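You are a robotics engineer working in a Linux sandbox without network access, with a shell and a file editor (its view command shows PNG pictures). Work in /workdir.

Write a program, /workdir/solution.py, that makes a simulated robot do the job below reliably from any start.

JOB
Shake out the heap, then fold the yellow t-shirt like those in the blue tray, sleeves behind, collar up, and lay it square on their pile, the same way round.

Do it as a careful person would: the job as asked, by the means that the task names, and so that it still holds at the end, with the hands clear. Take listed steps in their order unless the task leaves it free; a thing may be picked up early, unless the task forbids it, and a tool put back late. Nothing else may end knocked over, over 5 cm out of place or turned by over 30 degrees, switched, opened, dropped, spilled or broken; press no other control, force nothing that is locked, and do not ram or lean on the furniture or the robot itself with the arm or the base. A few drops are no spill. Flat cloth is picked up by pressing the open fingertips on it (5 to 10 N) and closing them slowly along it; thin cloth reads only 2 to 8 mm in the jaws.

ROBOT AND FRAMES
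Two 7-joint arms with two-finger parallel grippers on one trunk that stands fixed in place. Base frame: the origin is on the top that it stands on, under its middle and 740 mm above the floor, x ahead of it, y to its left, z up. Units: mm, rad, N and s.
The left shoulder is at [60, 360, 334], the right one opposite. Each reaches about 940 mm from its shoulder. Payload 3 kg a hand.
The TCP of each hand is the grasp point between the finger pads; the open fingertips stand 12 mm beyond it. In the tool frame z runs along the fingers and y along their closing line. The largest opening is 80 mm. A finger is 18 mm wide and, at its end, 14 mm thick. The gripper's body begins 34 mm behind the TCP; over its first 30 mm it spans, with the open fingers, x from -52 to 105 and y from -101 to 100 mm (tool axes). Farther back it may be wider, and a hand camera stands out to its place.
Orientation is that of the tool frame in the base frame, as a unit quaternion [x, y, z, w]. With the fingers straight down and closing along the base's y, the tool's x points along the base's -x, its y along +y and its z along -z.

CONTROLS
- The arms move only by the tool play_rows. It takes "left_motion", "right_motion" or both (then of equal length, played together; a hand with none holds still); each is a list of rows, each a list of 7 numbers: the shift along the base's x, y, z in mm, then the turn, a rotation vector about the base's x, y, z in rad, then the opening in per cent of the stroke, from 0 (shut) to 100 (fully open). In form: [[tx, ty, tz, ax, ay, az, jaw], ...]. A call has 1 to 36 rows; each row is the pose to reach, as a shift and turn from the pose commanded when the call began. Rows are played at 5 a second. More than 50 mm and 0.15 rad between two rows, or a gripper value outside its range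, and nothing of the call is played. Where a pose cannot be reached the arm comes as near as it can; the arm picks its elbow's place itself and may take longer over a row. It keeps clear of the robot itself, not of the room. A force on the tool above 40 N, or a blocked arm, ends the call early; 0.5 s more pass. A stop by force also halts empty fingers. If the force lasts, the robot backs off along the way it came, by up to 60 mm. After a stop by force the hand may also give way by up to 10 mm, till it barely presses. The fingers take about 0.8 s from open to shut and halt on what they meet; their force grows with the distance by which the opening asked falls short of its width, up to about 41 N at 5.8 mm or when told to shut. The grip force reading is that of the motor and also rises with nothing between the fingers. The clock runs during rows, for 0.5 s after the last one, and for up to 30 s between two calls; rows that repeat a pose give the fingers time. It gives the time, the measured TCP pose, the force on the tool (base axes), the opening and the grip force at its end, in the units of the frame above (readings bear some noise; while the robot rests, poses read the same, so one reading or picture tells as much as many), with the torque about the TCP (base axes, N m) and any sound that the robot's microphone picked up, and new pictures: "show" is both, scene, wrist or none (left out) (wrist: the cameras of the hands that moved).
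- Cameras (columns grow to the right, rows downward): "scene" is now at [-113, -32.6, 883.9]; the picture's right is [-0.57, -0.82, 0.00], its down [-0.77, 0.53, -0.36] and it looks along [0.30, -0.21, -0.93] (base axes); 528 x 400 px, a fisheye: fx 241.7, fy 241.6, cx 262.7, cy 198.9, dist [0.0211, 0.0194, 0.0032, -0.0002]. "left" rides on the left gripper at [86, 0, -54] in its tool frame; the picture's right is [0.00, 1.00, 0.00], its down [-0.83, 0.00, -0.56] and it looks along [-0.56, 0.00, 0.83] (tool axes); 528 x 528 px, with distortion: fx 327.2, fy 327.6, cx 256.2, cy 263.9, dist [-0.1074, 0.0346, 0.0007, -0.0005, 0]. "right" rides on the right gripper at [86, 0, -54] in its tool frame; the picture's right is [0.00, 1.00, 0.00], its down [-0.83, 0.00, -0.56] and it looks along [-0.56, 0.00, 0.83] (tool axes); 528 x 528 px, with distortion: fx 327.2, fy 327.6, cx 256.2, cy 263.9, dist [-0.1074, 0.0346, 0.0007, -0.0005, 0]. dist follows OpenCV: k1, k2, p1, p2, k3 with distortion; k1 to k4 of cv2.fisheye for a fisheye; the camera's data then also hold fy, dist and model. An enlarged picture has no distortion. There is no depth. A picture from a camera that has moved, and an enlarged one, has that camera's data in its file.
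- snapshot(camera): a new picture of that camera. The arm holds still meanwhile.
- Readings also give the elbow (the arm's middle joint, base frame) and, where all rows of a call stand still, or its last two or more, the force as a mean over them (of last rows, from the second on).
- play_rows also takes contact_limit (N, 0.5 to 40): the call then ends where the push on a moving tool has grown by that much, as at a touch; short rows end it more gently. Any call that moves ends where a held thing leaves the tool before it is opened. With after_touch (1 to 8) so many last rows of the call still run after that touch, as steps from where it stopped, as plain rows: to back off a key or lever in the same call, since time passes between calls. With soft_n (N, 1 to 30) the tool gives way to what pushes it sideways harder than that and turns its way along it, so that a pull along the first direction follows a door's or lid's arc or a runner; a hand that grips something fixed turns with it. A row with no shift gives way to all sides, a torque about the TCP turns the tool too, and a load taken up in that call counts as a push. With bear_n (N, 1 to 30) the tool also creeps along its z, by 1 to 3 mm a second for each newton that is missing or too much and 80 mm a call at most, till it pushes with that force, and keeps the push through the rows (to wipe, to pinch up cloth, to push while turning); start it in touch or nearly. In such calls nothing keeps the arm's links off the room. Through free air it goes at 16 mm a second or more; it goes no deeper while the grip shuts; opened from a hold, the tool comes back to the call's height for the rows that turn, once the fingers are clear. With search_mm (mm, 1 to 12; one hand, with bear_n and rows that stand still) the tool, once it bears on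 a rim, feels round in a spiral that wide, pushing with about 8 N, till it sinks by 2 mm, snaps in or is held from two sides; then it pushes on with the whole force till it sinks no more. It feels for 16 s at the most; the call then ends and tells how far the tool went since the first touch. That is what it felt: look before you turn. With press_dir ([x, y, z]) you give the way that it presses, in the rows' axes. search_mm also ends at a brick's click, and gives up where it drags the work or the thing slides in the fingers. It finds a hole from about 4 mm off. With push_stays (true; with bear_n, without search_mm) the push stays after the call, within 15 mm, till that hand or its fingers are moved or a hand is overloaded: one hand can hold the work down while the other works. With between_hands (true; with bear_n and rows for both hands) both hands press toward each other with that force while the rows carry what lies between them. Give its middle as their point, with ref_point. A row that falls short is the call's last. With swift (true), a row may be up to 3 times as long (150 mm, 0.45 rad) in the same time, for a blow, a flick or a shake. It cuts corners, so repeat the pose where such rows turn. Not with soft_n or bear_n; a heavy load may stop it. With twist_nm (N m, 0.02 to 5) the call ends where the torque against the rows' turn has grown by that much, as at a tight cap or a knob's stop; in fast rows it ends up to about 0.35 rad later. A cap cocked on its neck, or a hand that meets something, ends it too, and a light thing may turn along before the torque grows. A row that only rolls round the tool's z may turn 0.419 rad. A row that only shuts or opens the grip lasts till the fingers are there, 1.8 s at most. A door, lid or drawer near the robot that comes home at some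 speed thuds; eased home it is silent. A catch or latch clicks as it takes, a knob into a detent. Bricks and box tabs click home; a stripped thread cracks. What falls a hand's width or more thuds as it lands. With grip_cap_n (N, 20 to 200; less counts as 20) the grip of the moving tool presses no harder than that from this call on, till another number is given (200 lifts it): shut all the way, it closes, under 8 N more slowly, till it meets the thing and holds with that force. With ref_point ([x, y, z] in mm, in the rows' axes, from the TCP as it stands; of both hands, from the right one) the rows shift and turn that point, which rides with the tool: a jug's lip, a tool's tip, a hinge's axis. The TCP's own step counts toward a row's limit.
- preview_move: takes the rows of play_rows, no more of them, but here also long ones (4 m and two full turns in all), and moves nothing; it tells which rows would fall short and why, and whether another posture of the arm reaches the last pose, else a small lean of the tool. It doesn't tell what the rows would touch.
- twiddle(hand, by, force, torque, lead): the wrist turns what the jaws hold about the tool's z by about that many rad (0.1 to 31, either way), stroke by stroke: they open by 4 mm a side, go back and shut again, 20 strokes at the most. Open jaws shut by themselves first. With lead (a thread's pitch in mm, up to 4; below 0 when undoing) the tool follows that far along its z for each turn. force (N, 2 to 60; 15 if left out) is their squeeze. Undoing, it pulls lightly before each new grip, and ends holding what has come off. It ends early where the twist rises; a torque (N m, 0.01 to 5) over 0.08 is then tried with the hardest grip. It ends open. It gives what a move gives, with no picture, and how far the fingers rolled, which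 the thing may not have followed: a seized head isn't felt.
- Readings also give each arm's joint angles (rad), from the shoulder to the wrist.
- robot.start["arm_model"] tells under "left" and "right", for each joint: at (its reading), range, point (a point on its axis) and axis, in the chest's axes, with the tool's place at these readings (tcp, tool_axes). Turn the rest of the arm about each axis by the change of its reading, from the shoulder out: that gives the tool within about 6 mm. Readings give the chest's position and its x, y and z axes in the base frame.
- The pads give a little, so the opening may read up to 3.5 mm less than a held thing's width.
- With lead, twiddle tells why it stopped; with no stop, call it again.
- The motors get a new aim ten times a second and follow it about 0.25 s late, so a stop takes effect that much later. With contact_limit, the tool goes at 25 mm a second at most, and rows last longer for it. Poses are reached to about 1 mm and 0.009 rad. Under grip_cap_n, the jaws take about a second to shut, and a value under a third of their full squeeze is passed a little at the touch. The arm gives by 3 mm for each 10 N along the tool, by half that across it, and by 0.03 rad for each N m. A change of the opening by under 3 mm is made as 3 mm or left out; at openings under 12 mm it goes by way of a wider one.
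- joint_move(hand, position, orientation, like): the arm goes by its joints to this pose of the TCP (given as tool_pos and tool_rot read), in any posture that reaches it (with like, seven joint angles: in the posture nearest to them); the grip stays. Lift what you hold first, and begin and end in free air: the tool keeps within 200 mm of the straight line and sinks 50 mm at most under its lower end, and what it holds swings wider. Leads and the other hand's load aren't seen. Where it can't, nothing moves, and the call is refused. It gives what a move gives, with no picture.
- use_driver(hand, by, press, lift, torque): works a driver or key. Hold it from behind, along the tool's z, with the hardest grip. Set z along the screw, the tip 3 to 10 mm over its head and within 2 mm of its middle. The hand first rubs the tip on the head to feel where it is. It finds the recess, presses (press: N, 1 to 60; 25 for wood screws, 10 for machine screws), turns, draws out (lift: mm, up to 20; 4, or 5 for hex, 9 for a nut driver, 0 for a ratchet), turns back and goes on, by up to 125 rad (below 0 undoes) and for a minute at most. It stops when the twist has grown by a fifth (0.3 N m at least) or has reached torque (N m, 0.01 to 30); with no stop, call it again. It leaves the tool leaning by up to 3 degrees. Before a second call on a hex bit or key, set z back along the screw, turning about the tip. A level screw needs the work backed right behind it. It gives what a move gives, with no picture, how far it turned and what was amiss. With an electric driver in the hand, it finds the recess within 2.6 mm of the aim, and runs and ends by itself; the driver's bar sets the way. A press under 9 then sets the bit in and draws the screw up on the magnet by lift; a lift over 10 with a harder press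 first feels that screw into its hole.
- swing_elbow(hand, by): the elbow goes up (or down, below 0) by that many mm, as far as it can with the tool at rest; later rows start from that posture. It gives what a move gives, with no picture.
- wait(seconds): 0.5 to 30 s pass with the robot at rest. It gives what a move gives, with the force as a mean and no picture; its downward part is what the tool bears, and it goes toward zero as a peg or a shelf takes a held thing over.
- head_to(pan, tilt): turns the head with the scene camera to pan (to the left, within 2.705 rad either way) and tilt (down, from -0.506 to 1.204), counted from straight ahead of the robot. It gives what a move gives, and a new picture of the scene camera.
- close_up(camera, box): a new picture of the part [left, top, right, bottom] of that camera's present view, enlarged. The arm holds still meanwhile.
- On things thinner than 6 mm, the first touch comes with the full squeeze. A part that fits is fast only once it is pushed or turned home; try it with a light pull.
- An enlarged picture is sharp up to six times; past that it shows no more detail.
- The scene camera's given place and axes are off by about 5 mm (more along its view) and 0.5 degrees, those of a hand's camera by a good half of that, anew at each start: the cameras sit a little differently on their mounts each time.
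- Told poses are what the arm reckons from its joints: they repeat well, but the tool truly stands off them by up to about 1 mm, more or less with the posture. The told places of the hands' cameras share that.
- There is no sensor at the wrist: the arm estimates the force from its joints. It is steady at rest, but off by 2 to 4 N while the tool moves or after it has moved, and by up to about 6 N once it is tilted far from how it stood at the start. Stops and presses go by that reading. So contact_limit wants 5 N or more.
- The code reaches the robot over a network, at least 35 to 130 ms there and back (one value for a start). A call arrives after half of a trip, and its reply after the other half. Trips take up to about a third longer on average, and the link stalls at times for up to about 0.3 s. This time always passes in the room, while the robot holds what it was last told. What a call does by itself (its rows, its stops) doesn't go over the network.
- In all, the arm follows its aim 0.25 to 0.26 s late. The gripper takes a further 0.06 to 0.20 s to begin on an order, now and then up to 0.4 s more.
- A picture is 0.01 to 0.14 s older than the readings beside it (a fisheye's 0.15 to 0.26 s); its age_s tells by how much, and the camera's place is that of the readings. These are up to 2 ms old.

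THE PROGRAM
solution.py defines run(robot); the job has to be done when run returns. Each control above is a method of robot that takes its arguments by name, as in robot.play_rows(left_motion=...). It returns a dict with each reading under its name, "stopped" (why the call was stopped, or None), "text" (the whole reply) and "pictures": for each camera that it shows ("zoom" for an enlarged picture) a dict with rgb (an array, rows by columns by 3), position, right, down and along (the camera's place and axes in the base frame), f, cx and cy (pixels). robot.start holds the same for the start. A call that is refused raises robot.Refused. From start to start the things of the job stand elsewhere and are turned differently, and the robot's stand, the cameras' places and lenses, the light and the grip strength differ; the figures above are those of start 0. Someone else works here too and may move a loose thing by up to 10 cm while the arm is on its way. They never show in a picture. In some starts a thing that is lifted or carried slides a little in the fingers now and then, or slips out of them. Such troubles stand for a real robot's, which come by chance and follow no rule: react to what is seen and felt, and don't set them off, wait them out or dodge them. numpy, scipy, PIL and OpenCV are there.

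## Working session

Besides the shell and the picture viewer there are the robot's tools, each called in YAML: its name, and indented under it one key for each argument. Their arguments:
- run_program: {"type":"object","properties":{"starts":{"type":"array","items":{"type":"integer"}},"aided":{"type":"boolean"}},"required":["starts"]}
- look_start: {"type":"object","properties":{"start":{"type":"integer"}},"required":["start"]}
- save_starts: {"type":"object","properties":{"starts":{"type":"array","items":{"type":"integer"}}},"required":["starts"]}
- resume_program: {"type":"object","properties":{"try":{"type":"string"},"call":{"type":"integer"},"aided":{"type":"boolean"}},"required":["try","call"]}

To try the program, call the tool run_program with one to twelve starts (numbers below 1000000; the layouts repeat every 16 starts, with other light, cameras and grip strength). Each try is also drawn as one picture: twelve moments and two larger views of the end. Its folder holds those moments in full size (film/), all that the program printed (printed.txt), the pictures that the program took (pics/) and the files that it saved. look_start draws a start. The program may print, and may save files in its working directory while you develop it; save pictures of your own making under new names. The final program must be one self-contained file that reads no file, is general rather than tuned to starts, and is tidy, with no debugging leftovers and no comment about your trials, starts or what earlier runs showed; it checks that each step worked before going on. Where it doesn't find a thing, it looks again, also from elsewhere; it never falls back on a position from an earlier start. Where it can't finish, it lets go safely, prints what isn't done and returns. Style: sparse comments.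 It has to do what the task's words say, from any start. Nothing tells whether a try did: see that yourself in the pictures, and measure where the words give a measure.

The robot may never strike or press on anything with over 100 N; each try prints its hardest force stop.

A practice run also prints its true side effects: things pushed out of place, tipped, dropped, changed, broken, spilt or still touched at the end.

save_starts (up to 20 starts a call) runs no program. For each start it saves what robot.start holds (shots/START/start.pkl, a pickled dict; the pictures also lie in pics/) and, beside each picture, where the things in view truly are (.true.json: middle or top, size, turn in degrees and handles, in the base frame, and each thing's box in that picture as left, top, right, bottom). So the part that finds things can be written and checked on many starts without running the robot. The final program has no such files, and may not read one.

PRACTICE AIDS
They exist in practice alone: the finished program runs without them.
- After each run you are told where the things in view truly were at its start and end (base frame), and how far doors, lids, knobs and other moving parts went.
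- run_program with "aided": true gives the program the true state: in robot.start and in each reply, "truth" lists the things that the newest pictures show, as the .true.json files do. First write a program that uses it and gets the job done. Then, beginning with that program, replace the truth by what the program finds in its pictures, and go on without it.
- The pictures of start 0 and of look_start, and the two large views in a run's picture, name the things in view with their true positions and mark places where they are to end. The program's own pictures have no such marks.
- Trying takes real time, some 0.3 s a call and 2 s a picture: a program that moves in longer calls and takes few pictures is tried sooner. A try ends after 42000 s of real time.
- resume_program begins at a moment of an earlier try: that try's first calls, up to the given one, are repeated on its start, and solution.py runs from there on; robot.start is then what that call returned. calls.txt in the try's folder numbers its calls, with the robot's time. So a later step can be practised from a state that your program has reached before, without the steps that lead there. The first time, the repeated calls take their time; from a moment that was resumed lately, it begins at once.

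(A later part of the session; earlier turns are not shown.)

```bash
cd /workdir; ls; wc -l src/*
```

```text
__pycache__
dev
pics
runs
shots
solution.py
src
src_018
start0
view
  329 src/a_see.py
  221 src/b_move.py
  659 src/c_job.py
   87 src/d_dev.py
   16 src/e_var.py
 1312 total
```

```bash
cd /workdir; cat src/a_see.py
```

```text
"""Shake out the yellow t-shirt, fold it and lay it on the pile in the blue tray."""
from contextlib import suppress
from itertools import permutations, product

import cv2
import numpy as np
from scipy.ndimage import binary_fill_holes, gaussian_filter1d, maximum_filter1d
from scipy.spatial import cKDTree
from scipy.spatial.transform import Rotation

HANDS = ("left", "right")
OTHER = {"left": "right", "right": "left"}
SIDE = {"left": 1.0, "right": -1.0}
SHOULDER = {"left": np.array([60.0, 360.0]), "right": np.array([60.0, -360.0])}
POST = np.array([30.0, 0.0])
UP = np.array([0.0, 0.0, 1.0])

# Half of the flat shirt's outline: across from the middle, and along from the collar's top.
HALF_SHIRT = np.array([(0, -6), (40, -5), (52, 0), (62, -10), (136, -41), (197, -69), (250, -105),
                       (202, -188), (161, -180), (161, -426), (0, -426)], float)
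SHIRT_LENGTH = 426.0


class Setback(Exception):
    """A step did not work; the job is taken up again from what is seen."""


def vec(*parts):
    return np.hstack(parts).astype(float)


def unit(v):
    return v / (np.linalg.norm(v, axis=-1, keepdims=True) + 1e-9)


def heading(v):
    return np.degrees(np.arctan2(v[..., 1], v[..., 0]))


def direction(degrees):
    a = np.radians(degrees)
    return np.stack([np.cos(a), np.sin(a)], -1)


def left_of(v):
    return np.stack([-v[..., 1], v[..., 0]], -1)


def wrap(degrees):
    return (degrees + 180) % 360 - 180


def resample(polygon, step):
    """Evenly spaced points of a closed outline, anticlockwise, with their outward normals."""
    if np.sum(left_of(polygon) * np.roll(polygon, -1, 0)) < 0:
        polygon = polygon[::-1]
    closed = np.vstack([polygon, polygon[:1]])
    run = np.r_[0, np.cumsum(np.linalg.norm(np.diff(closed, axis=0), axis=1))]
    at = np.linspace(0, run[-1], max(8, int(run[-1] / step)), endpoint=False)
    points = np.stack([np.interp(at, run, closed[:, k]) for k in (0, 1)], 1)
    smooth = gaussian_filter1d(points, 5 / step, axis=0, mode="wrap")
    return points, -left_of(unit(np.roll(smooth, -1, 0) - np.roll(smooth, 1, 0)))


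class Frame:
    """A place on the table with a collar direction; arrays give many frames at once."""

    def __init__(self, origin, angle):
        self.origin, self.angle = np.asarray(origin, float), angle
        self.along = direction(angle)
        self.across = -left_of(self.along)

    def world(self, u, v):
        return self.origin + u * self.across + v * self.along

    def local(self, points):
        return np.stack([(points - self.origin) @ self.across, (points - self.origin) @ self.along], -1)


def project(picture, points):
    """Pixels of base-frame points; those that the camera cannot see come out negative."""
    axes = np.array([picture["right"], picture["down"], picture["along"]], float)
    x, y, z = np.moveaxis((points - np.asarray(picture["position"], float)) @ axes.T, -1, 0)
    k = picture.get("dist")
    if picture.get("model") == "fisheye":
        r = np.hypot(x, y) + 1e-9
        t = np.arctan2(r, z)
        scale = t * (1 + t**2 * (k[0] + t**2 * (k[1] + t**2 * (k[2] + t**2 * k[3])))) / r
        u, v, seen = x * scale, y * scale, t < 1.15
    else:
        u, v = x / np.maximum(z, 1.0), y / np.maximum(z, 1.0)
        r2 = np.minimum(u * u + v * v, 3.0)
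        seen = (z > 1) & (r2 < 2.2)
        if k is not None and len(k):
            radial = 1 + r2 * (k[0] + r2 * (k[1] + r2 * k[4]))
            u, v = (u * radial + 2 * k[2] * u * v + k[3] * (r2 + 2 * u * u),
                    v * radial + k[2] * (r2 + 2 * v * v) + 2 * k[3] * u * v)
    pixels = np.stack([u * picture["f"] + picture["cx"], v * picture.get("fy", picture["f"]) + picture["cy"]], -1)
    pixels[~seen] = -1e4
    return pixels


class View:
    """A picture redrawn to scale on a plane, with the colours that matter picked out."""

    def __init__(self, picture, origin, axes, low, high, res):
        self.picture, self.origin, self.axes = picture, np.asarray(origin, float), np.asarray(axes, float)
        self.low, self.res = np.asarray(low, float), res
        grid = np.stack(np.meshgrid(*(np.arange(a, b, res) for a, b in zip(low, high))), -1)
        pixels = project(picture, self.origin + grid @ self.axes).astype(np.float32)
        rows, columns = picture["rgb"].shape[:2]
        self.seen = np.all((pixels >= 0) & (pixels <= [columns - 1, picture.get("last_row", rows - 1)]), -1)
        smooth = cv2.GaussianBlur(np.asarray(picture["rgb"], np.float32), (0, 0), 0.8)
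        self.rgb = cv2.remap(smooth, pixels[..., 0], pixels[..., 1], cv2.INTER_LINEAR) + 4
        r, g, b = np.moveaxis(self.rgb, -1, 0)
        self.yellow = self.seen & (b < 0.585 * g) & (r > 0.93 * g) & (r < 1.6 * g) & (g > 22)
        self.blue = self.seen & (b > 1.35 * r) & (g > 1.3 * r)
        self.red = self.seen & (r > 1.9 * g) & (r > 45)
        self.navy = self.seen & (b > 1.17 * g) & (g < 1.3 * r) & (b > 1.0 * r)

    @classmethod
    def level(cls, picture, centre, half, z=3.0, res=2.0):
        return cls(picture, z * UP, np.eye(3)[:2], np.subtract(centre, half), np.add(centre, half), res)

    @classmethod
    def upright(cls, picture, foot, sideways, half, bottom, top, res=2.0):
        return cls(picture, vec(foot[:2], 0), [vec(sideways, 0), UP], (-half, bottom), (half, top), res)

    def points(self, mask):
        return self.low + self.res * np.argwhere(mask)[:, ::-1]

    def grid(self):
        return self.points(np.ones_like(self.seen)).reshape(*self.seen.shape, 2)

    def blobs(self, mask, least, bridge=6.0):
        """Connected parts of a mask with at least that area, holes filled, largest first."""
        size = 2 * int(round(bridge / self.res / 2)) + 1
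        mask = cv2.morphologyEx(mask.astype(np.uint8), cv2.MORPH_OPEN, np.ones((2, 2), np.uint8))
        mask = cv2.morphologyEx(mask, cv2.MORPH_CLOSE, cv2.getStructuringElement(cv2.MORPH_ELLIPSE, (size, size)))
        _, labels, stats, _ = cv2.connectedComponentsWithStats(mask)
        areas = stats[1:, cv2.CC_STAT_AREA] * self.res**2
        return [Blob(self, binary_fill_holes(labels == k + 1)) for k in np.argsort(-areas) if areas[k] >= least]

    def cloths(self, least=5000, within=True):
        near = cv2.dilate(self.yellow.astype(np.uint8), np.ones((int(50 / self.res),) * 2, np.uint8)) > 0
        return self.blobs((self.yellow | (self.red | self.navy) & near) & within, least)


class Blob:
    def __init__(self, view, mask):
        self.view, self.mask = view, mask
        self.points = view.points(mask)
        self.centre = self.points.mean(0)
        self.area = len(self.points) * view.res**2
        contour = max(cv2.findContours(mask.astype(np.uint8), cv2.RETR_EXTERNAL, cv2.CHAIN_APPROX_NONE)[0], key=len)
        self.outline, self.normals = resample(view.low + view.res * contour[:, 0].astype(float), 3.0)
        rim = cv2.dilate(mask.astype(np.uint8), np.ones((5, 5), np.uint8)) > 0
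        self.whole = view.seen[rim].all() and not (rim[[0, -1]].any() or rim[:, [0, -1]].any())
        self.motif = view.points(mask & (view.red | view.navy))
        self.shows_motif = len(self.motif) * view.res**2 > 150

    def holds(self, points):
        column, row = np.moveaxis(np.round((points - self.view.low) / self.view.res).astype(int), -1, 0)
        rows, columns = self.mask.shape
        return self.mask[row.clip(0, rows - 1), column.clip(0, columns - 1)]

    def porthole(self):
        """The middle of the pale spot in the motif, or of all the motif where there is none."""
        _, g, b = np.moveaxis(self.view.rgb, -1, 0)
        dark = self.view.blobs(self.mask & self.view.navy, 150, bridge=14)
        if dark:
            pale = dark[0].mask & (b > 0.72 * g) & (g > 0.85 * np.median(g[self.mask]))
            if pale.any():
                return np.median(self.view.points(pale), 0)
        return self.motif.mean(0)

    def lifted(self, points, z):
        """Where points of the view lie if they are truly at that height."""
        eye = np.asarray(self.view.picture["position"], float)
        return eye[:2] + (points - eye[:2]) * (eye[2] - z) / (eye[2] - self.view.origin[2])

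    def spot_near(self, point, inset):
        """The spot nearest to a point that lies that far inside."""
        depth = cv2.distanceTransform(self.mask.astype(np.uint8), cv2.DIST_L2, 5) * self.view.res
        spots = self.view.points(depth >= min(inset, depth.max()))
        return spots[np.argmin(np.linalg.norm(spots - point, axis=1))]

    def edge_from(self, spot, outward):
        line = spot + np.arange(0.0, 300)[:, None] * outward
        return line[np.argmin(self.holds(line))]

    def box(self, collar=None):
        """Frame and size (across, along) of the tightest rectangle, headed most nearly that way."""
        centre, size, angle = cv2.minAreaRect(self.outline.astype(np.float32))
        if collar is None:
            collar = angle if size[0] > size[1] else angle + 90
        turns = int(round(wrap(collar - angle) / 90))
        return Frame(centre, angle + 90 * turns), np.array(size if turns % 2 else size[::-1])


def straight_edges(blob):
    """Pairs of corners with a fairly straight border between them, as (unlikeness to the hem, corner, corner)."""
    outline, n = blob.outline, len(blob.outline)
    bend = wrap(heading(np.roll(outline, -10, 0) - outline) - heading(outline - np.roll(outline, 10, 0)))
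    corners = np.flatnonzero((bend > 42) & (bend == maximum_filter1d(bend, 15, mode="wrap")))
    edges = []
    for a, b in permutations(corners, 2):
        chord = outline[b] - outline[a]
        length, inward = np.linalg.norm(chord), left_of(unit(chord))
        off = (outline[a] - outline[np.arange(a, b + n * (b < a)) % n]) @ inward
        if 200 < length < 390 and off.max() < 45 and off.min() > -75:
            sides = [unit(outline[(k + 40 * way) % n] - outline[(k + 5 * way) % n]) @ inward for k, way in ((a, -1), (b, 1))]
            skew = np.degrees(np.arccos(np.clip(sides, -1, 1)))
            cost = ((length - 308) / 30)**2 + (off.max() / 14)**2 + (off.min() / 30)**2
            cost += np.sum(np.minimum((skew / 22)**2, 2) + np.maximum(70 - bend[[a, b]], 0) / 12)
            edges.append((cost, outline[a], outline[b]))
    return sorted(edges, key=lambda edge: edge[0])


SHIRT, SHIRT_NORMALS = resample(np.vstack([HALF_SHIRT, HALF_SHIRT[-2:0:-1] * [-1, 1]]), 14.0)
# How much it matters for the folding that the cloth reaches each point of the outline.
SHIRT_WEIGHTS = np.select([np.abs(SHIRT[:, 0]) < 100, np.abs(SHIRT[:, 0]) > 166, SHIRT[:, 1] > -200, SHIRT[:, 1] < -385],
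                          [np.where(SHIRT[:, 1] > -200, 1.0, 0.7), 0.0, 0.45, 0.4], 0.8)


class ShirtFit:
    """The flat shirt's outline, slid from the best of some guessed frames onto the borders of a blob."""

    def __init__(self, blob, guesses):
        self.blob = blob
        outline, tree = blob.outline, cKDTree(blob.outline)
        origin, angle = np.array([g.origin for g in guesses]), np.array([g.angle for g in guesses])
        for sigma in (24, 18, 14, 12, 10, 9, 8, 8):
            frames = Frame(origin[:, None], angle[:, None])
            points = frames.world(SHIRT[:, :1], SHIRT[:, 1:])
            facing = frames.world(SHIRT_NORMALS[:, :1], SHIRT_NORMALS[:, 1:]) - frames.origin
            distance, nearest = tree.query(points)
            normal = blob.normals[nearest]
            weight = np.exp(-0.5 * (distance / sigma)**2) * (np.sum(facing * normal, -1) > 0.6) * (0.25 + SHIRT_WEIGHTS)
            lever = np.sum(left_of(points - frames.origin) * normal, -1) / 200
            rows = np.concatenate([normal, lever[..., None]], -1)
            miss = np.sum((outline[nearest] - points) * normal, -1)
            system = np.einsum("sp,spi,spj->sij", weight, rows, rows) + 0.3 * np.eye(3)
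            step = np.linalg.solve(system, np.einsum("sp,spi->si", weight * miss, rows)[..., None])[..., 0]
            origin, angle = origin + step[:, :2], angle + np.degrees(step[:, 2] / 200)
        best = np.argmax(weight.sum(1))
        self.frame = Frame(origin[best], angle[best])
        self.outline = self.frame.local(outline)
        self.match = weight[best].sum() / np.sum(0.25 + SHIRT_WEIGHTS)
        self.shortfalls = distance[best] * ~blob.holds(points[best]) * SHIRT_WEIGHTS
        self.sleeves = min(np.max(side * self.outline[:, 0]) for side in (1, -1))

    def edge_near(self, u, v):
        return self.blob.outline[np.argmin(np.linalg.norm(self.outline - [u, v], axis=1))]


class Table:
    """The free part of the top: inside its edges, clear of the tray and of the robot's own feet."""

    def __init__(self, view, tray):
        self.tray = tray
        towards = tray.across * np.sign(tray.across @ (tray.origin - POST))
        self.edges = [(towards, towards @ tray.origin - 90)]
        grid = view.grid()
        logs = np.log(cv2.GaussianBlur(view.rgb, (0, 0), 0.8))
        tone = np.dstack([logs[..., 0] - logs[..., 1], logs[..., 2] - logs[..., 1], 0.35 * logs[..., 1]])
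        things = cv2.dilate((view.yellow | view.blue | ~view.seen).astype(np.uint8), np.ones((9, 9), np.uint8)) > 0
        sample = ~things & (np.abs(grid[..., 0] - 290) < 140) & (np.abs(grid[..., 1]) < 170)
        wood = ~things & (np.linalg.norm(tone[..., :2] - np.median(tone[sample][:, :2], 0), axis=-1) < 0.1)
        wood &= (grid[..., 0] > 140) & (grid @ towards < self.edges[0][1])
        layers = np.dstack([tone, wood]).astype(np.float32)
        for angle in (tray.angle, tray.angle + 180, heading(towards)):
            self.find_edge(view, layers, angle)

    def find_edge(self, view, layers, angle):
        """Add the nearest long, sharp, straight border of the wood that faces about that way."""
        offsets, run = np.arange(330.0, 850, 4), np.arange(-800.0, 800, 8)
        angles = angle + np.arange(-7, 7.1, 1)
        counts, shares = [], []
        for outward in direction(angles):
            where = (offsets[:, None, None] * outward + run[:, None] * left_of(outward) - view.low) / view.res
            band = cv2.remap(layers, *np.moveaxis(where.astype(np.float32), -1, 0), cv2.INTER_LINEAR)
            inner, outer = np.roll(band, 2, 0), np.roll(band, -2, 0)
            wood = np.roll(band[..., 3], 4, 0) > 0.9
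            sharp = wood & (np.linalg.norm((inner - outer)[..., :3], axis=-1) > 0.05)
            counts.append(sharp.sum(1))
            shares.append(sharp.sum(1) / (wood.sum(1) + 8))
        score = np.array(counts) * (np.array(shares) > 0.55)
        score[:, :4] = score[:, -2:] = 0
        found = np.flatnonzero(score.max(0) >= 22)
        if len(found):
            near = score[:, found[0]:found[0] + 10]
            turn, offset = np.unravel_index(np.argmax(near), near.shape)
            self.edges.append((direction(angles[turn]), offsets[found[0] + offset]))

    def room(self, points):
        """How far points lie inside the free part."""
        gaps = [offset - points @ outward for outward, offset in self.edges]
        gaps += [np.linalg.norm(points - foot, axis=-1) - 105 for foot in SHOULDER.values()]
        gaps += [np.linalg.norm(points - POST, axis=-1) - 65, points[..., 0] - 40, self.from_pile(points) - 20]
        return np.min(gaps, 0)

    def roomiest(self, hand):
        spots = np.mgrid[280:560:20, -240:241:20].reshape(2, -1).T.astype(float)
        near = np.abs(np.linalg.norm(spots - SHOULDER[hand], axis=1) - 500)
        return spots[np.argmax(np.minimum(self.room(spots), 220) - 0.3 * near - 0.2 * np.abs(spots[:, 1]))]

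    def from_pile(self, points):
        return np.linalg.norm(np.maximum(np.abs(self.tray.local(points)) - [100, 120], 0), axis=-1)


def find_piles(view):
    """Yellow cloth with a blue rim round it, the best rimmed first."""
    near_blue = cv2.dilate(view.blue.astype(np.uint8), np.ones((int(44 / view.res),) * 2, np.uint8))
    rim = Blob(view, near_blue > 0) if near_blue.any() else None
    piles = []
    for part in view.blobs(view.blue, 1200, bridge=44):
        centre, size, angle = cv2.minAreaRect(part.points.astype(np.float32))
        inside = np.all(np.abs(Frame(centre, angle + 90).local(view.grid())) < np.array(size) / 2 + 20, -1)
        piles += [(rim.holds(cloth.outline).mean(), cloth) for cloth in view.cloths(12000, inside)[:1]]
    return [cloth for rimmed, cloth in sorted(piles, key=lambda p: -p[0] * p[1].area) if rimmed > 0.25]


def collar_frame(blob):
    """Frame and size of a folded shirt that lies face up: its motif is at the end away from the collar."""
    frame, size = blob.box()
    if blob.shows_motif and frame.local(blob.motif)[:, 1].mean() > 0:
        frame = Frame(frame.origin, frame.angle + 180)
    return frame, size
```

```bash
cd /workdir; cat src/b_move.py
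```

```text
FAST, BRISK, EASY, SLOW = 115.0, 70.0, 45.0, 14.0  # mm a row
FINGERS_DOWN = Rotation.from_quat([0, 1, 0, 0])
TIP, FINGER = 12.0, 14.0
UPPER_ARM, FOREARM = 327.0, 393.0
# Balls (x, y, z, radius) that fill the hand and wrist, in the tool frame.
HAND_BALLS = np.array([(0, 0, -10, 28), (0, 68, -70, 38), (0, -68, -70, 38), (0, 0, -70, 42),
                       (80, 0, -70, 35), (0, 0, -150, 50), (0, 0, -220, 54)], float)


def at(place=None, turn=None, jaw=None, rows=1):
    """A waypoint: TCP place, (yaw, pitch, roll) from fingers down, opening in mm. What is left out stays."""
    blank = [np.nan] * 3
    return vec(blank if place is None else place, blank if turn is None else turn, np.nan if jaw is None else jaw, rows)


def rotation(turn):
    return Rotation.from_euler("ZYX", turn, degrees=True) * FINGERS_DOWN


def drop_to_tips(turn, opening):
    """How far the lowest corner of the fingertips lies below the TCP."""
    corners = [(x, y * (opening / 2 + FINGER), TIP) for x in (-9, 9) for y in (-1, 1)]
    return -rotation(turn).apply(corners)[:, 2].min()


def tilted(turn, towards, degrees):
    """That turn, rolled so that the fingers point that much towards a side."""
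    return vec(turn[:2], degrees * np.sign(left_of(direction(turn[0])) @ towards))


def balls(poses):
    return poses[:, None, :3] + np.einsum("nij,bj->nbi", rotation(poses[:, 3:6]).as_matrix(), HAND_BALLS[:, :3])


def radius(hand, place):
    return np.linalg.norm(place[..., :2] - SHOULDER[hand], axis=-1)


def azimuth(hand, place):
    return heading(place[..., :2] - SHOULDER[hand])


def easy_yaw(hand, place):
    """The yaw that leaves the last joint in the middle of its range."""
    return azimuth(hand, place) - 45 * SIDE[hand]


def wrist_strain(hand, place, lean):
    """How far the wrist is out of easy range or too straight, or the elbow behind its base, at an outward lean."""
    a = np.radians(lean)
    out = radius(hand, place) - 207 * np.sin(a) - 88 * np.cos(a)
    up = place[2] + 207 * np.cos(a) - 88 * np.sin(a) - 333
    span = np.hypot(out, up)
    bend = np.arccos(np.clip((UPPER_ARM**2 + span**2 - FOREARM**2) / (2 * UPPER_ARM * span), -1, 1))
    elbow_out, elbow_up = (UPPER_ARM * f(np.arctan2(up, out) + bend) for f in (np.cos, np.sin))
    wrist = np.degrees(np.arctan2(up - elbow_up, out - elbow_out)) + 78 - lean
    return (np.maximum(span - 680, 0) + np.maximum(250 - span, 0) + np.maximum(-40 - elbow_out, 0)
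            + 0.5 * np.maximum(14 - wrist, 0))


def leaning(hand, place, yaw, level=False):
    """The turn with that yaw, leant no more than reach needs; level keeps both fingertips at one height."""
    leans = np.arange(-30.0, 46, 2)
    lean = np.radians(leans[np.argmin(wrist_strain(hand, place, leans) + 0.05 * np.abs(leans))])
    ahead, aside = np.sin(lean) * direction(azimuth(hand, place) - yaw)
    roll = np.degrees(np.arcsin(aside))
    return vec(yaw, -np.degrees(np.arctan2(ahead, np.cos(lean))), np.clip(roll, -5, 5) if level else roll)


def hover(hand, place, z):
    """The point at that height over a place, or as near to it as the arm gets with ease."""
    outward = unit(place[:2] - SHOULDER[hand])
    return vec(place[:2] + outward * max(340 - radius(hand, place), 0), z)


def reach_cost(hand, place):
    r = radius(hand, place)
    return (0.04 * np.maximum(430 - r, 0)**2 + 0.3 * np.maximum(335 - r, 0)**2 + 3 * np.maximum(285 - r, 0)**2
            + 3 * np.maximum(r - 745, 0)**2 + 2 * np.maximum(175 - np.linalg.norm(place - POST, axis=-1), 0)**2)


def pair_cost(left, right):
    """Grows as two hands get out of easy reach or into the way of each other's arm."""
    apart = np.linalg.norm(left - right, axis=-1)
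    cost = reach_cost("left", left) + reach_cost("right", right)
    for hand, own, other in (("left", left, right), ("right", right, left)):
        arm = unit(own - SHOULDER[hand])
        aside = -SIDE[hand] * np.sum((other - own) * left_of(arm), -1)
        clear = np.where(np.sum((other - own) * arm, -1) > 0, apart, aside)
        cost = cost + np.maximum(np.minimum(0.95 * apart, 220) - clear, 0)**2
    return cost


def back_to_back(places):
    """Yaws that point the cameras away from each other, the jaws closing across the line between the hands."""
    yaw = wrap(heading(places["left"][:2] - places["right"][:2]) - 90)
    return {"left": yaw - 90, "right": yaw + 90}


class ForceStop(Setback):
    """The robot ended a move early."""


class Arms:
    def __init__(self, robot):
        self.robot, self.state = robot, robot.start
        self.aim = {}
        for hand in HANDS:
            self.reset(hand)

    def reset(self, hand):
        turn = (self.turn(hand) * FINGERS_DOWN.inv()).as_euler("ZYX", degrees=True)
        self.aim[hand] = vec(self.place(hand), turn, min(self.gap(hand), 80))

    def place(self, hand):
        return np.array(self.state[hand + "_tool_pos"], float)

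    def turn(self, hand):
        return Rotation.from_quat(self.state[hand + "_tool_rot"])

    def gap(self, hand):
        return self.state[hand + "_finger_gap"]

    def holds(self, hand):
        return self.aim[hand][6] == 0 and self.gap(hand) > 0.6

    def call(self, name, **arguments):
        try:
            reply = getattr(self.robot, name)(**arguments)
        except self.robot.Refused as refusal:
            raise Setback(f"{name} was refused: {refusal}") from refusal
        if "left_tool_pos" in reply:
            self.state = reply
        return reply

    def picture(self, camera):
        picture = self.call("snapshot", camera=camera)["pictures"][camera]
        return dict(picture, last_row=350) if camera in HANDS else picture

    def enlarged(self, scene, point, half):
        """A close-up of the scene camera around a point."""
        middle = project(scene, point[None])[0]
        reach = np.clip(half * scene["f"] / np.linalg.norm(point - scene["position"]), 30, 190)
        rows, columns = scene["rgb"].shape[:2]
        middle = np.clip(middle, reach, [columns - reach, rows - reach])
        box = [int(b) for b in (*(middle - reach), *(middle + reach))]
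        return self.call("close_up", camera="scene", box=box)["pictures"]["zoom"]

    def plan(self, paths, step):
        """One pose a row for each hand, the hands passing their waypoints together."""
        poses = {hand: self.aim[hand][None] for hand in paths}
        for k in range(max(map(len, paths.values()))):
            lines, rows = {}, 1
            for hand, path in paths.items():
                start, waypoint = poses[hand][-1], path[k] if k < len(path) else at()
                line = np.linspace(start, np.where(np.isnan(waypoint[:7]), start, waypoint[:7]), 121)
                r = radius(hand, line)
                least = np.minimum(min(r[0], r[-1]), np.interp(line[:, 2], (150, 400), (345, 440)))
                line[:, :2] += unit(line[:, :2] - SHOULDER[hand]) * np.maximum(least - r, 0)[:, None]
                change = 120 * np.diff(line, axis=0)
                rows = max(rows, waypoint[7], np.linalg.norm(change[:, :3], axis=1).max() / step,
                           np.linalg.norm(change[0, 3:6]) / (6.8 * max(1, step / EASY)))
                lines[hand] = line
            picks = np.linspace(0, 120, int(np.ceil(rows - 1e-6)) + 1)[1:]
            for hand, line in lines.items():
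                poses[hand] = np.vstack([poses[hand], np.array([np.interp(picks, range(121), c) for c in line.T]).T])
        return {hand: p[1:] for hand, p in poses.items()}

    def rows(self, poses):
        return {hand + "_motion": np.c_[p[:, :3] - self.place(hand),
                                        (rotation(p[:, 3:6]) * self.turn(hand).inv()).as_rotvec(),
                                        np.clip(p[:, 6] / 0.8, 0, 100)].tolist() for hand, p in poses.items()}

    def hand_gap(self, poses):
        left, right = (balls(poses.get(hand, self.aim[hand][None])) for hand in HANDS)
        sizes = HAND_BALLS[:, 3]
        return np.min(np.linalg.norm(left[:, :, None] - right[:, None], axis=-1) - sizes[:, None] - sizes)

    def can_reach(self, paths):
        poses = self.plan(paths, 140.0)
        rows = {name: r[:36] for name, r in self.rows(poses).items()}
        try:
            return "every row is in reach" in self.call("preview_move", **rows)["text"]
        except Setback:
            return False

    def move(self, paths, step=FAST, **options):
        poses = self.plan(paths, step)
        if self.hand_gap(poses) < min(5, self.hand_gap({}) - 1):
            return self.move_in_turn(paths, step)
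        if step > EASY:
            options["swift"] = True
        while len(next(iter(poses.values()))):
            turned = np.max([np.abs(p[:, 3:6] - self.aim[hand][3:6]).sum(1) for hand, p in poses.items()], 0)
            count = min(36, int(np.argmax(np.r_[turned, 999] > 170)))
            self.play({hand: p[:count] for hand, p in poses.items()}, options)
            poses = {hand: p[count:] for hand, p in poses.items()}

    def move_in_turn(self, paths, step):
        clear = [hand for hand in paths if self.hand_gap(self.plan({hand: paths[hand]}, step)) > 5]
        if len(paths) < 2 or not clear or any(map(self.holds, HANDS)):
            raise Setback("the hands would meet")
        for hand in (clear[0], OTHER[clear[0]]):
            self.move({hand: paths[hand]}, step)

    def play(self, poses, options):
        reply = self.call("play_rows", **self.rows(poses), **options)
        short = False
        for hand, p in poses.items():
            p = np.vstack([self.aim[hand], p])
            miss = (np.linalg.norm(p[:, :3] - self.place(hand), axis=1)
                    + 100 * (rotation(p[:, 3:6]) * self.turn(hand).inv()).magnitude())
            if miss[-1] > 22 or reply["stopped"]:
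                nearest = p[len(p) - 1 - np.argmin(miss[::-1])]
                self.aim[hand], short = vec(self.place(hand), nearest[3:]), True
            else:
                self.aim[hand] = p[-1]
        if short:
            raise ForceStop(reply["stopped"]) if reply["stopped"] else Setback("a pose was out of reach")
```

```bash
cd /workdir; sed -n 1,340p src/c_job.py
```

```text
HANG = {hand: np.array([555.0, 70 * SIDE[hand], 740.0]) for hand in HANDS}
HOLD = np.array([540.0, 0.0, 505.0])
OPEN_AREA = 100000.0
MOTIF_AT = -160.0
PARCEL_GRIP = 45.0
P = dict(taut=12, in_sleeve=8, in_hem=5, cin=20, kv=12)  #DEV


def choose_place(table, outline, held, pairs, ways):
    """Where and which way to lay the shirt down, as a frame headed the way that the hands drag it.

    Points are (towards the left hand, along the drag). The outline has to be on the free top; held
    lists places of the hands that lay it, pairs those of later grips, for which the hands may swap.
    """
    grids = np.meshgrid(np.arange(100.0, 720, 20), np.arange(-340.0, 341, 20), np.arange(-80.0, 81, 10), ways)
    x, y, angle, way = (g.ravel() for g in grids)
    origin, ahead = np.c_[x, y], direction(angle)
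    leftward, forward = left_of(ahead), ahead * way[:, None]

    def world(point):
        return origin + point[0] * leftward + point[1] * forward

    cost = 0.003 * np.sum((world((0, -200)) - [420, 0])**2, 1) + 0.05 * angle**2
    for *point, weight in outline:
        cost += weight * np.maximum(25 - table.room(world(point)), 0)**2
    for left, right in held:
        cost += pair_cost(world(left), world(right))
    keep = np.argsort(cost)[:3000]
    origin, leftward, forward, cost = origin[keep], leftward[keep], forward[keep], cost[keep]
    for steps in pairs:
        places = [(world(a), world(b)) for a, b in steps]
        cost += np.minimum(sum(pair_cost(a, b) for a, b in places), sum(pair_cost(b, a) for a, b in places))
        cost += sum(0.5 * np.maximum(115 - table.from_pile(p), 0)**2 for p in places[0])
    best = np.argmin(cost)
    note("place", origin[best], int(heading(forward[best])), "cost", int(cost[best]))  #DEV
    return Frame(origin[best], heading(forward[best])), leftward[best]


def share_out(*steps):
    """Which hand takes which of two points, given their places over a move."""
    straight = sum(pair_cost(a, b) for a, b in steps) <= sum(pair_cost(b, a) for a, b in steps)
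    return dict(zip(HANDS, (0, 1) if straight else (1, 0)))


def crossing(rays):
    """The point nearest to several (start, direction) rays."""
    sums = [np.eye(3) - np.outer(along, along) for _, along in rays]
    return np.linalg.solve(sum(sums), sum(m @ start for m, (start, _) in zip(sums, rays)))


def ray_to(picture, point):
    start = np.asarray(picture["position"], float)
    return start, unit(point - start)


class Job:
    def __init__(self, robot):
        self.arms = Arms(robot)
        self.scene = self.table = self.pile = self.pile_size = self.pile_hand = None
        self.pile_top = 36.0
        self.shirt_at = self.frame = None
        self.stage, self.lays, self.relays, self.misses = "loose", [], 0, 0

    # Looking

    def waiting(self, hand):
        return at((520, 400 * SIDE[hand], 380), (-30 * SIDE[hand], 0, 0))

    def look_down(self, centre, height, hands=HANDS, back=60.0):
        """A picture from a hand camera above a place, about that far nearer to the arm's foot."""
        choices = []
        for hand, facing, behind in product(hands, (1, -1), np.arange(-200.0, 360, 20)):
            yaw = azimuth(hand, centre) - 90 * (1 - facing) * SIDE[hand]
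            turn = vec(yaw, min(22 - np.degrees(np.arctan2(behind, height)), 35), 0)
            place = vec(centre - behind * direction(yaw), height) - rotation(turn).apply([86, 0, -54])
            strain = wrist_strain(hand, place, -facing * turn[1]) + max(330 - radius(hand, place), 0) - 3 * facing
            strain += 0.1 * abs(facing * behind - back) + 0.02 * abs(radius(hand, centre) - 480)
            choices.append((strain, hand, place, turn))
        _, hand, place, turn = min(choices, key=lambda c: c[0])
        self.arms.move({hand: [at(place, turn)], OTHER[hand]: [self.waiting(OTHER[hand])]})
        return self.arms.picture(hand)

    def overview(self, attempt=0):
        """A picture of the whole top; later attempts take it with the head and the arms elsewhere."""
        aside = (400, 400, 140)[attempt % 3]
        self.arms.move({h: [at((520, aside * SIDE[h], 380), (-30 * SIDE[h], 0, 0))] for h in HANDS})
        self.scene = self.arms.call("head_to", pan=(0.0, 0.6, -0.6, 0.3)[attempt % 4], tilt=0.95)["pictures"]["scene"]
        return self.scene

    def survey(self):
        for attempt in range(6):
            piles = find_piles(View.level(self.overview(attempt), (450, 0), (650, 1000), z=24, res=4))
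            if piles and self.measure_pile(piles[0].centre):
                if attempt:
                    self.overview()
                self.table = Table(View.level(self.scene, (450, 0), (650, 950), z=0, res=4), self.pile)
                note("edges", [(int(heading(n)), int(o)) for n, o in self.table.edges]); keep("scene", self.scene)  #DEV
                self.shirt_at = self.spot_shirt(self.scene)
                return
        raise Setback("the tray with the pile was not found")

    def see_pile(self, centre, back=0.0):
        """What lies in the tray, seen whole from about that place; None where it is not there."""
        for _ in range(3):
            picture = self.look_down(centre, 430, [self.pile_hand], back)
            piles = find_piles(View.level(picture, centre, (320, 320), self.pile_top - 10, 1.5))
            keep("pile", picture)  #DEV
            if not piles:
                return None
            shift, centre = np.linalg.norm(piles[0].centre - centre), piles[0].centre
            if piles[0].whole and piles[0].shows_motif and (back or shift < 45):
                return piles[0]
        return None

    def measure_pile(self, centre):
        """Place, size and height of the pile, the height from two views of its motif."""
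        self.pile_hand = min(HANDS, key=lambda h: radius(h, centre))
        rays = []
        for back in (300, 0):
            pile = self.see_pile(centre, back)
            if pile is None:
                return False
            centre = pile.centre
            rays.append(ray_to(pile.view.picture, vec(pile.porthole(), pile.view.origin[2])))
        self.pile_top = float(np.clip(crossing(rays)[2], 15, 120))
        note("top", round(self.pile_top, 1), "rays", round(np.degrees(np.arccos(rays[0][1] @ rays[1][1]))))  #DEV
        self.note_pile(find_piles(View.level(pile.view.picture, centre, (320, 320), self.pile_top - 10, 1.5))[0])
        return True

    def note_pile(self, blob):
        """The pile's frame, centred across on the motif of its top shirt."""
        frame, self.pile_size = collar_frame(blob)
        aside = frame.local(blob.lifted(blob.porthole(), self.pile_top))[0]
        self.pile = Frame(frame.world(np.clip(0.7 * aside, -8, 8), 0), frame.angle)
        if self.table:
            self.table.tray = self.pile
        note("pile", self.pile.origin.round(), round(wrap(self.pile.angle)), self.pile_size.round(), round(aside), truth_pile(self.pile))  #DEV

    def follow_pile(self):
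        blob = self.see_pile(self.pile.origin)
        if blob is None:
            self.survey()
        else:
            self.note_pile(blob)

    def loose_cloths(self, view):
        off_pile = self.table.from_pile(view.grid()) > 14
        return [b for b in view.cloths(6000, off_pile) if self.table.room(b.centre) > -130]

    def spot_shirt(self, scene):
        cloths = self.loose_cloths(View.level(scene, (450, 0), (650, 950), z=30, res=4))
        return cloths[0].centre if cloths else None

    def see_shirt(self, height=620.0, z=3.0):
        """The whole shirt as a hand camera sees it from above."""
        followed = False
        for attempt in range(6):
            if self.shirt_at is None:
                self.shirt_at = self.spot_shirt(self.overview(attempt))
            if self.shirt_at is None:
                continue
            view = View.level(self.look_down(self.shirt_at, height), self.shirt_at, (400, 400), z)
            if not followed and np.sum(np.abs(self.table.from_pile(view.points(view.blue)) - 110) < 45) > 120:
                note("TRAY MOVED?")  #DEV
                self.follow_pile()
                followed = True
            cloths = self.loose_cloths(view)
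            self.shirt_at = (cloths[0].outline.min(0) + cloths[0].outline.max(0)) / 2 if cloths else None
            if cloths and (cloths[0].whole or attempt > 1):
                keep("shirt", view.picture)  #DEV
                return cloths[0]
            height = max(height, 620.0)
        raise Setback("the shirt was not found")

    def snagged(self, hand):
        """Whether the hand's camera shows cloth on its open fingers."""
        x, y, z = self.arms.turn(hand).as_matrix().T
        view = View(self.arms.call("snapshot", camera=hand)["pictures"][hand], self.arms.place(hand) + 9 * x, [y, z], (-70, -22), (70, 8), 1.0)
        across, along = np.moveaxis(view.grid(), -1, 0)
        finger = np.abs(np.abs(across) - self.arms.gap(hand) / 2 - 5 - 0.55 * np.maximum(-along, 0)) < 3
        note("snag", hand, round(view.yellow[finger].mean(), 2)); keep("snag", view.picture)  #DEV
        return view.yellow[finger].mean() > 0.12

    # Gripping

    def pinch(self, edges, outward, yaws, width=36, over=3, tilt=4, thickness=4):
        """Take the cloth at these edge points; a hand that comes up empty tries again farther in."""
        grips, empty = {}, dict(edges)
        for attempt in range(3):
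            idle = {h: [self.waiting(h)] for h in HANDS if h not in edges}
            grips.update(self.press_and_shut(empty, outward, yaws, width + 6 * attempt, over - 7 * attempt,
                                             tilt / (1 + attempt), thickness, idle))
            empty = {h: e for h, e in edges.items() if not self.arms.holds(h)}
            note("gaps", [self.arms.gap(h) for h in edges])  #DEV
            if not empty:
                return grips
            note("MISSED", list(empty))  #DEV
            self.arms.move({h: [at(self.arms.place(h) + 25 * UP)] for h in empty}, EASY)
        raise Setback("the cloth could not be pinched")

    def press_and_shut(self, edges, outward, yaws, width, over, tilt, thickness, idle):
        """The inner finger rests on the cloth while the outer one, tilted down to the table, sweeps the edge in."""
        arms = self.arms
        approach, sweep, grips = dict(idle), {}, {}
        for hand, edge in edges.items():
            out = outward[hand]
            turn = tilted(leaning(hand, vec(edge, TIP), yaws[hand], level=True), -out, tilt)
            tip = rotation(turn).apply([0, 0, TIP])[:2]
            across = out * np.cos(np.radians(tilt))
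            grips[hand] = edge + min(over, self.table.room(edge) - FINGER) * out - width * across
            clear = max(thickness - (width + FINGER) * np.sin(np.radians(tilt)), 0) + 2
            start, end = (vec(grips[hand] + gap / 2 * across - tip, drop_to_tips(turn, gap) + clear) for gap in (width, 1.5 * thickness))
            approach[hand] = [at(hover(hand, start, 110), turn, width), at(start + 25 * UP), at(start, rows=2)]
            sweep[hand] = [at(rows=3), at(end, jaw=1.5 * thickness, rows=5)]
        arms.move(approach)
        with suppress(ForceStop):
            arms.move(sweep, EASY, bear_n=6, press_dir=[0, 0, -1])
        for _ in range(3):
            with suppress(ForceStop):
                arms.move({h: [at(arms.place(h) + 2 * UP, jaw=0), at(arms.place(h) + 7 * UP, rows=2)] for h in edges}, EASY)
                break
        return grips

    def check_grip(self, *hands):
        for hand in hands:
            if not self.arms.holds(hand):
                raise Setback(f"the {hand} hand has no cloth")

    def release(self, hands, opening, sweep=(0.0, 0.0)):
        paths = {}
        for hand in hands:
            place = self.arms.aim[hand][:3] + vec(sweep, 0)
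            paths[hand] = [at(jaw=opening), at(place, rows=3)][:1 + np.any(sweep)] + [at(place + 25 * UP), at(hover(hand, place, place[2] + 70))]
        self.arms.move(paths, EASY)

    def free_fingers(self):
        """Work off any cloth that stayed hooked on a finger."""
        arms = self.arms
        for attempt in range(4):
            hooked = [h for h in HANDS if self.snagged(h)]
            if not hooked:
                return
            note("SNAGGED", hooked)  #DEV
            aside = 45 * direction(100.0 * attempt)
            arms.move({h: [at(vec(arms.place(h)[:2], 45), jaw=8), at(jaw=76, rows=3), at(vec(arms.place(h)[:2] + aside, 150), jaw=20),
                           at(vec(arms.place(h)[:2] - aside, 110)), at(vec(arms.place(h)[:2], 170), jaw=44), at()] for h in hooked}, BRISK)

    def free_yaws(self, hand, place, yaws):
        """Those yaws, each in its usable turn and the best first, that keep the hand off the robot's feet."""
        middle = easy_yaw(hand, place)
        yaws = middle + wrap(np.asarray(yaws, float) - middle)
        body = balls(np.array([vec(place, 0, yaw, 0, 0) for yaw in yaws]))[:, :5, :2]
        gaps = np.minimum(radius(hand, body) - 190, np.linalg.norm(body - POST, axis=-1) - 125).min(1)
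        off = np.abs(yaws - middle)
        cost = 0.2 * off + 4 * np.maximum(off - 135, 0) + 2 * np.maximum(-gaps, 0)
        return yaws[np.argsort(cost)], np.sort(cost)

    # Shaking out

    def take_up(self, blob, attempt):
        """Take the heap by its top, or a flatter tangle by a corner, and hang it up."""
        arms = self.arms
        if blob.area < 36000 and attempt == 0:
            hand = min(HANDS, key=lambda h: abs(radius(h, blob.centre) - 480))
            place = vec(blob.centre, 62)
            yaws, _ = self.free_yaws(hand, blob.centre, easy_yaw(hand, place) + np.arange(0, 360, 30))
            paths = [[at(place + 90 * UP, leaning(hand, place, yaw), 48), at(place)] for yaw in yaws[:4]]
            path = next((p for p in paths if arms.can_reach({hand: p})), paths[0])
            arms.move({hand: [path[0], at()], OTHER[hand]: [self.waiting(OTHER[hand])]})
            arms.move({hand: [path[1], at(jaw=0)]}, EASY)
            self.check_grip(hand)
        else:
            costs = np.array([reach_cost(h, blob.outline) for h in HANDS])
            far = np.linalg.norm(blob.outline - blob.centre, axis=1) - np.sqrt(costs.min(0))
            far -= 3 * np.maximum(30 - self.table.room(blob.outline), 0) + np.maximum(115 - self.table.from_pile(blob.outline), 0)
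            corner = blob.outline[np.argmax(far)]
            hand = min(HANDS, key=lambda h: abs(radius(h, corner) - 480))
            outward = unit(corner - blob.centre)
            yaw = self.free_yaws(hand, corner, heading(outward) + np.array([90, -90]))[0][0]
            self.pinch({hand: corner}, {hand: outward}, {hand: yaw}, 40, 0, 4, 9)
        above = vec(arms.place(hand)[:2], 480)
        self.hang_up(hand, [at(above, leaning(hand, above, arms.aim[hand][3]))])
        return hand

    def hang_up(self, holder, first=()):
        catcher = OTHER[holder]
        side = SIDE[catcher]
        ready = at(HANG[holder] + [115, 245 * side, -400], (-115 * side, -80, 0), 80)
        self.arms.move({holder: [*first, at(HANG[holder], (45 * side, -40, 0)), at()],
                        catcher: [*[self.waiting(catcher) for _ in first], ready]}, 90.0)
        self.check_grip(holder)

    def sight_tip(self, catcher, near):
        """A ray to the cloth just above the lowest tip of the hanging shirt."""
        picture = self.arms.picture(catcher)
        sideways = left_of(unit(near[:2] - np.asarray(picture["position"])[:2]))
        view = View.upright(picture, near, sideways, 200, 120, 620)
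        cloths = [b for b in view.cloths(1500) if abs(b.centre[0]) < 130]
        if not cloths:
            raise Setback("the hanging shirt was not seen")
        points = cloths[0].points
        tip = points[np.argmin(points[:, 1])]
        band = points[(np.abs(points[:, 1] - tip[1] - 24) < 5) & (np.abs(points[:, 0] - tip[0]) < 45)]
        spot = view.origin + vec(band[:, 0].mean(), tip[1] + 24) @ view.axes
        return ray_to(picture, spot), spot

    def catch_tip(self, holder):
        """The free hand takes the lowest tip of the hanging shirt; gives the distance between the grips."""
        arms, catcher = self.arms, OTHER[holder]
        side, hang = SIDE[catcher], HANG[holder]
        for attempt in range(3):
            if attempt:
                arms.move({catcher: [at(arms.place(catcher) + [0, 150 * side, 0], jaw=80)]})
                self.hang_up(holder)
            first, spot = self.sight_tip(catcher, hang)
            arms.move({catcher: [at((spot[0], hang[1] + 165 * side, spot[2] + 15), (-90 * side, -90, 0))]})
            second, spot = self.sight_tip(catcher, vec(spot[0], hang[1]))
            tip = crossing([first, second])
            tip[:2] = hang[:2] + np.clip(tip[:2] - hang[:2], -90, 90)
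            note("tip", tip.round()); peek(self, "hang")  #DEV
            turn = (-90 * side, -102, 0)
            arms.move({catcher: [at(tip + [0, 80 * side, 0], turn), at(tip - [0, 4 * side, 0], rows=3), at(jaw=0)]}, EASY)
            self.check_grip(holder)
            if arms.holds(catcher):
                return np.linalg.norm(arms.place(holder) - arms.place(catcher))
        raise Setback("the lowest tip was not caught")

    def hand_over(self, holder, length):
        catcher = OTHER[holder]
        self.arms.move({catcher: [at((575, 0.4 * length * SIDE[catcher], 520), (-70 * SIDE[catcher], -55, 0))],
                        holder: [at((575, 0.4 * length * SIDE[holder], 470), (-70 * SIDE[holder], -40, 0))]}, 90.0)
        self.check_grip(catcher)
        self.arms.move({holder: [at(jaw=80)]})
        self.hang_up(catcher)
        return catcher

    def shake_out(self, blob):
        """From corner to corner the shirt hangs open; laid down so, it shows a side or its hem."""
```

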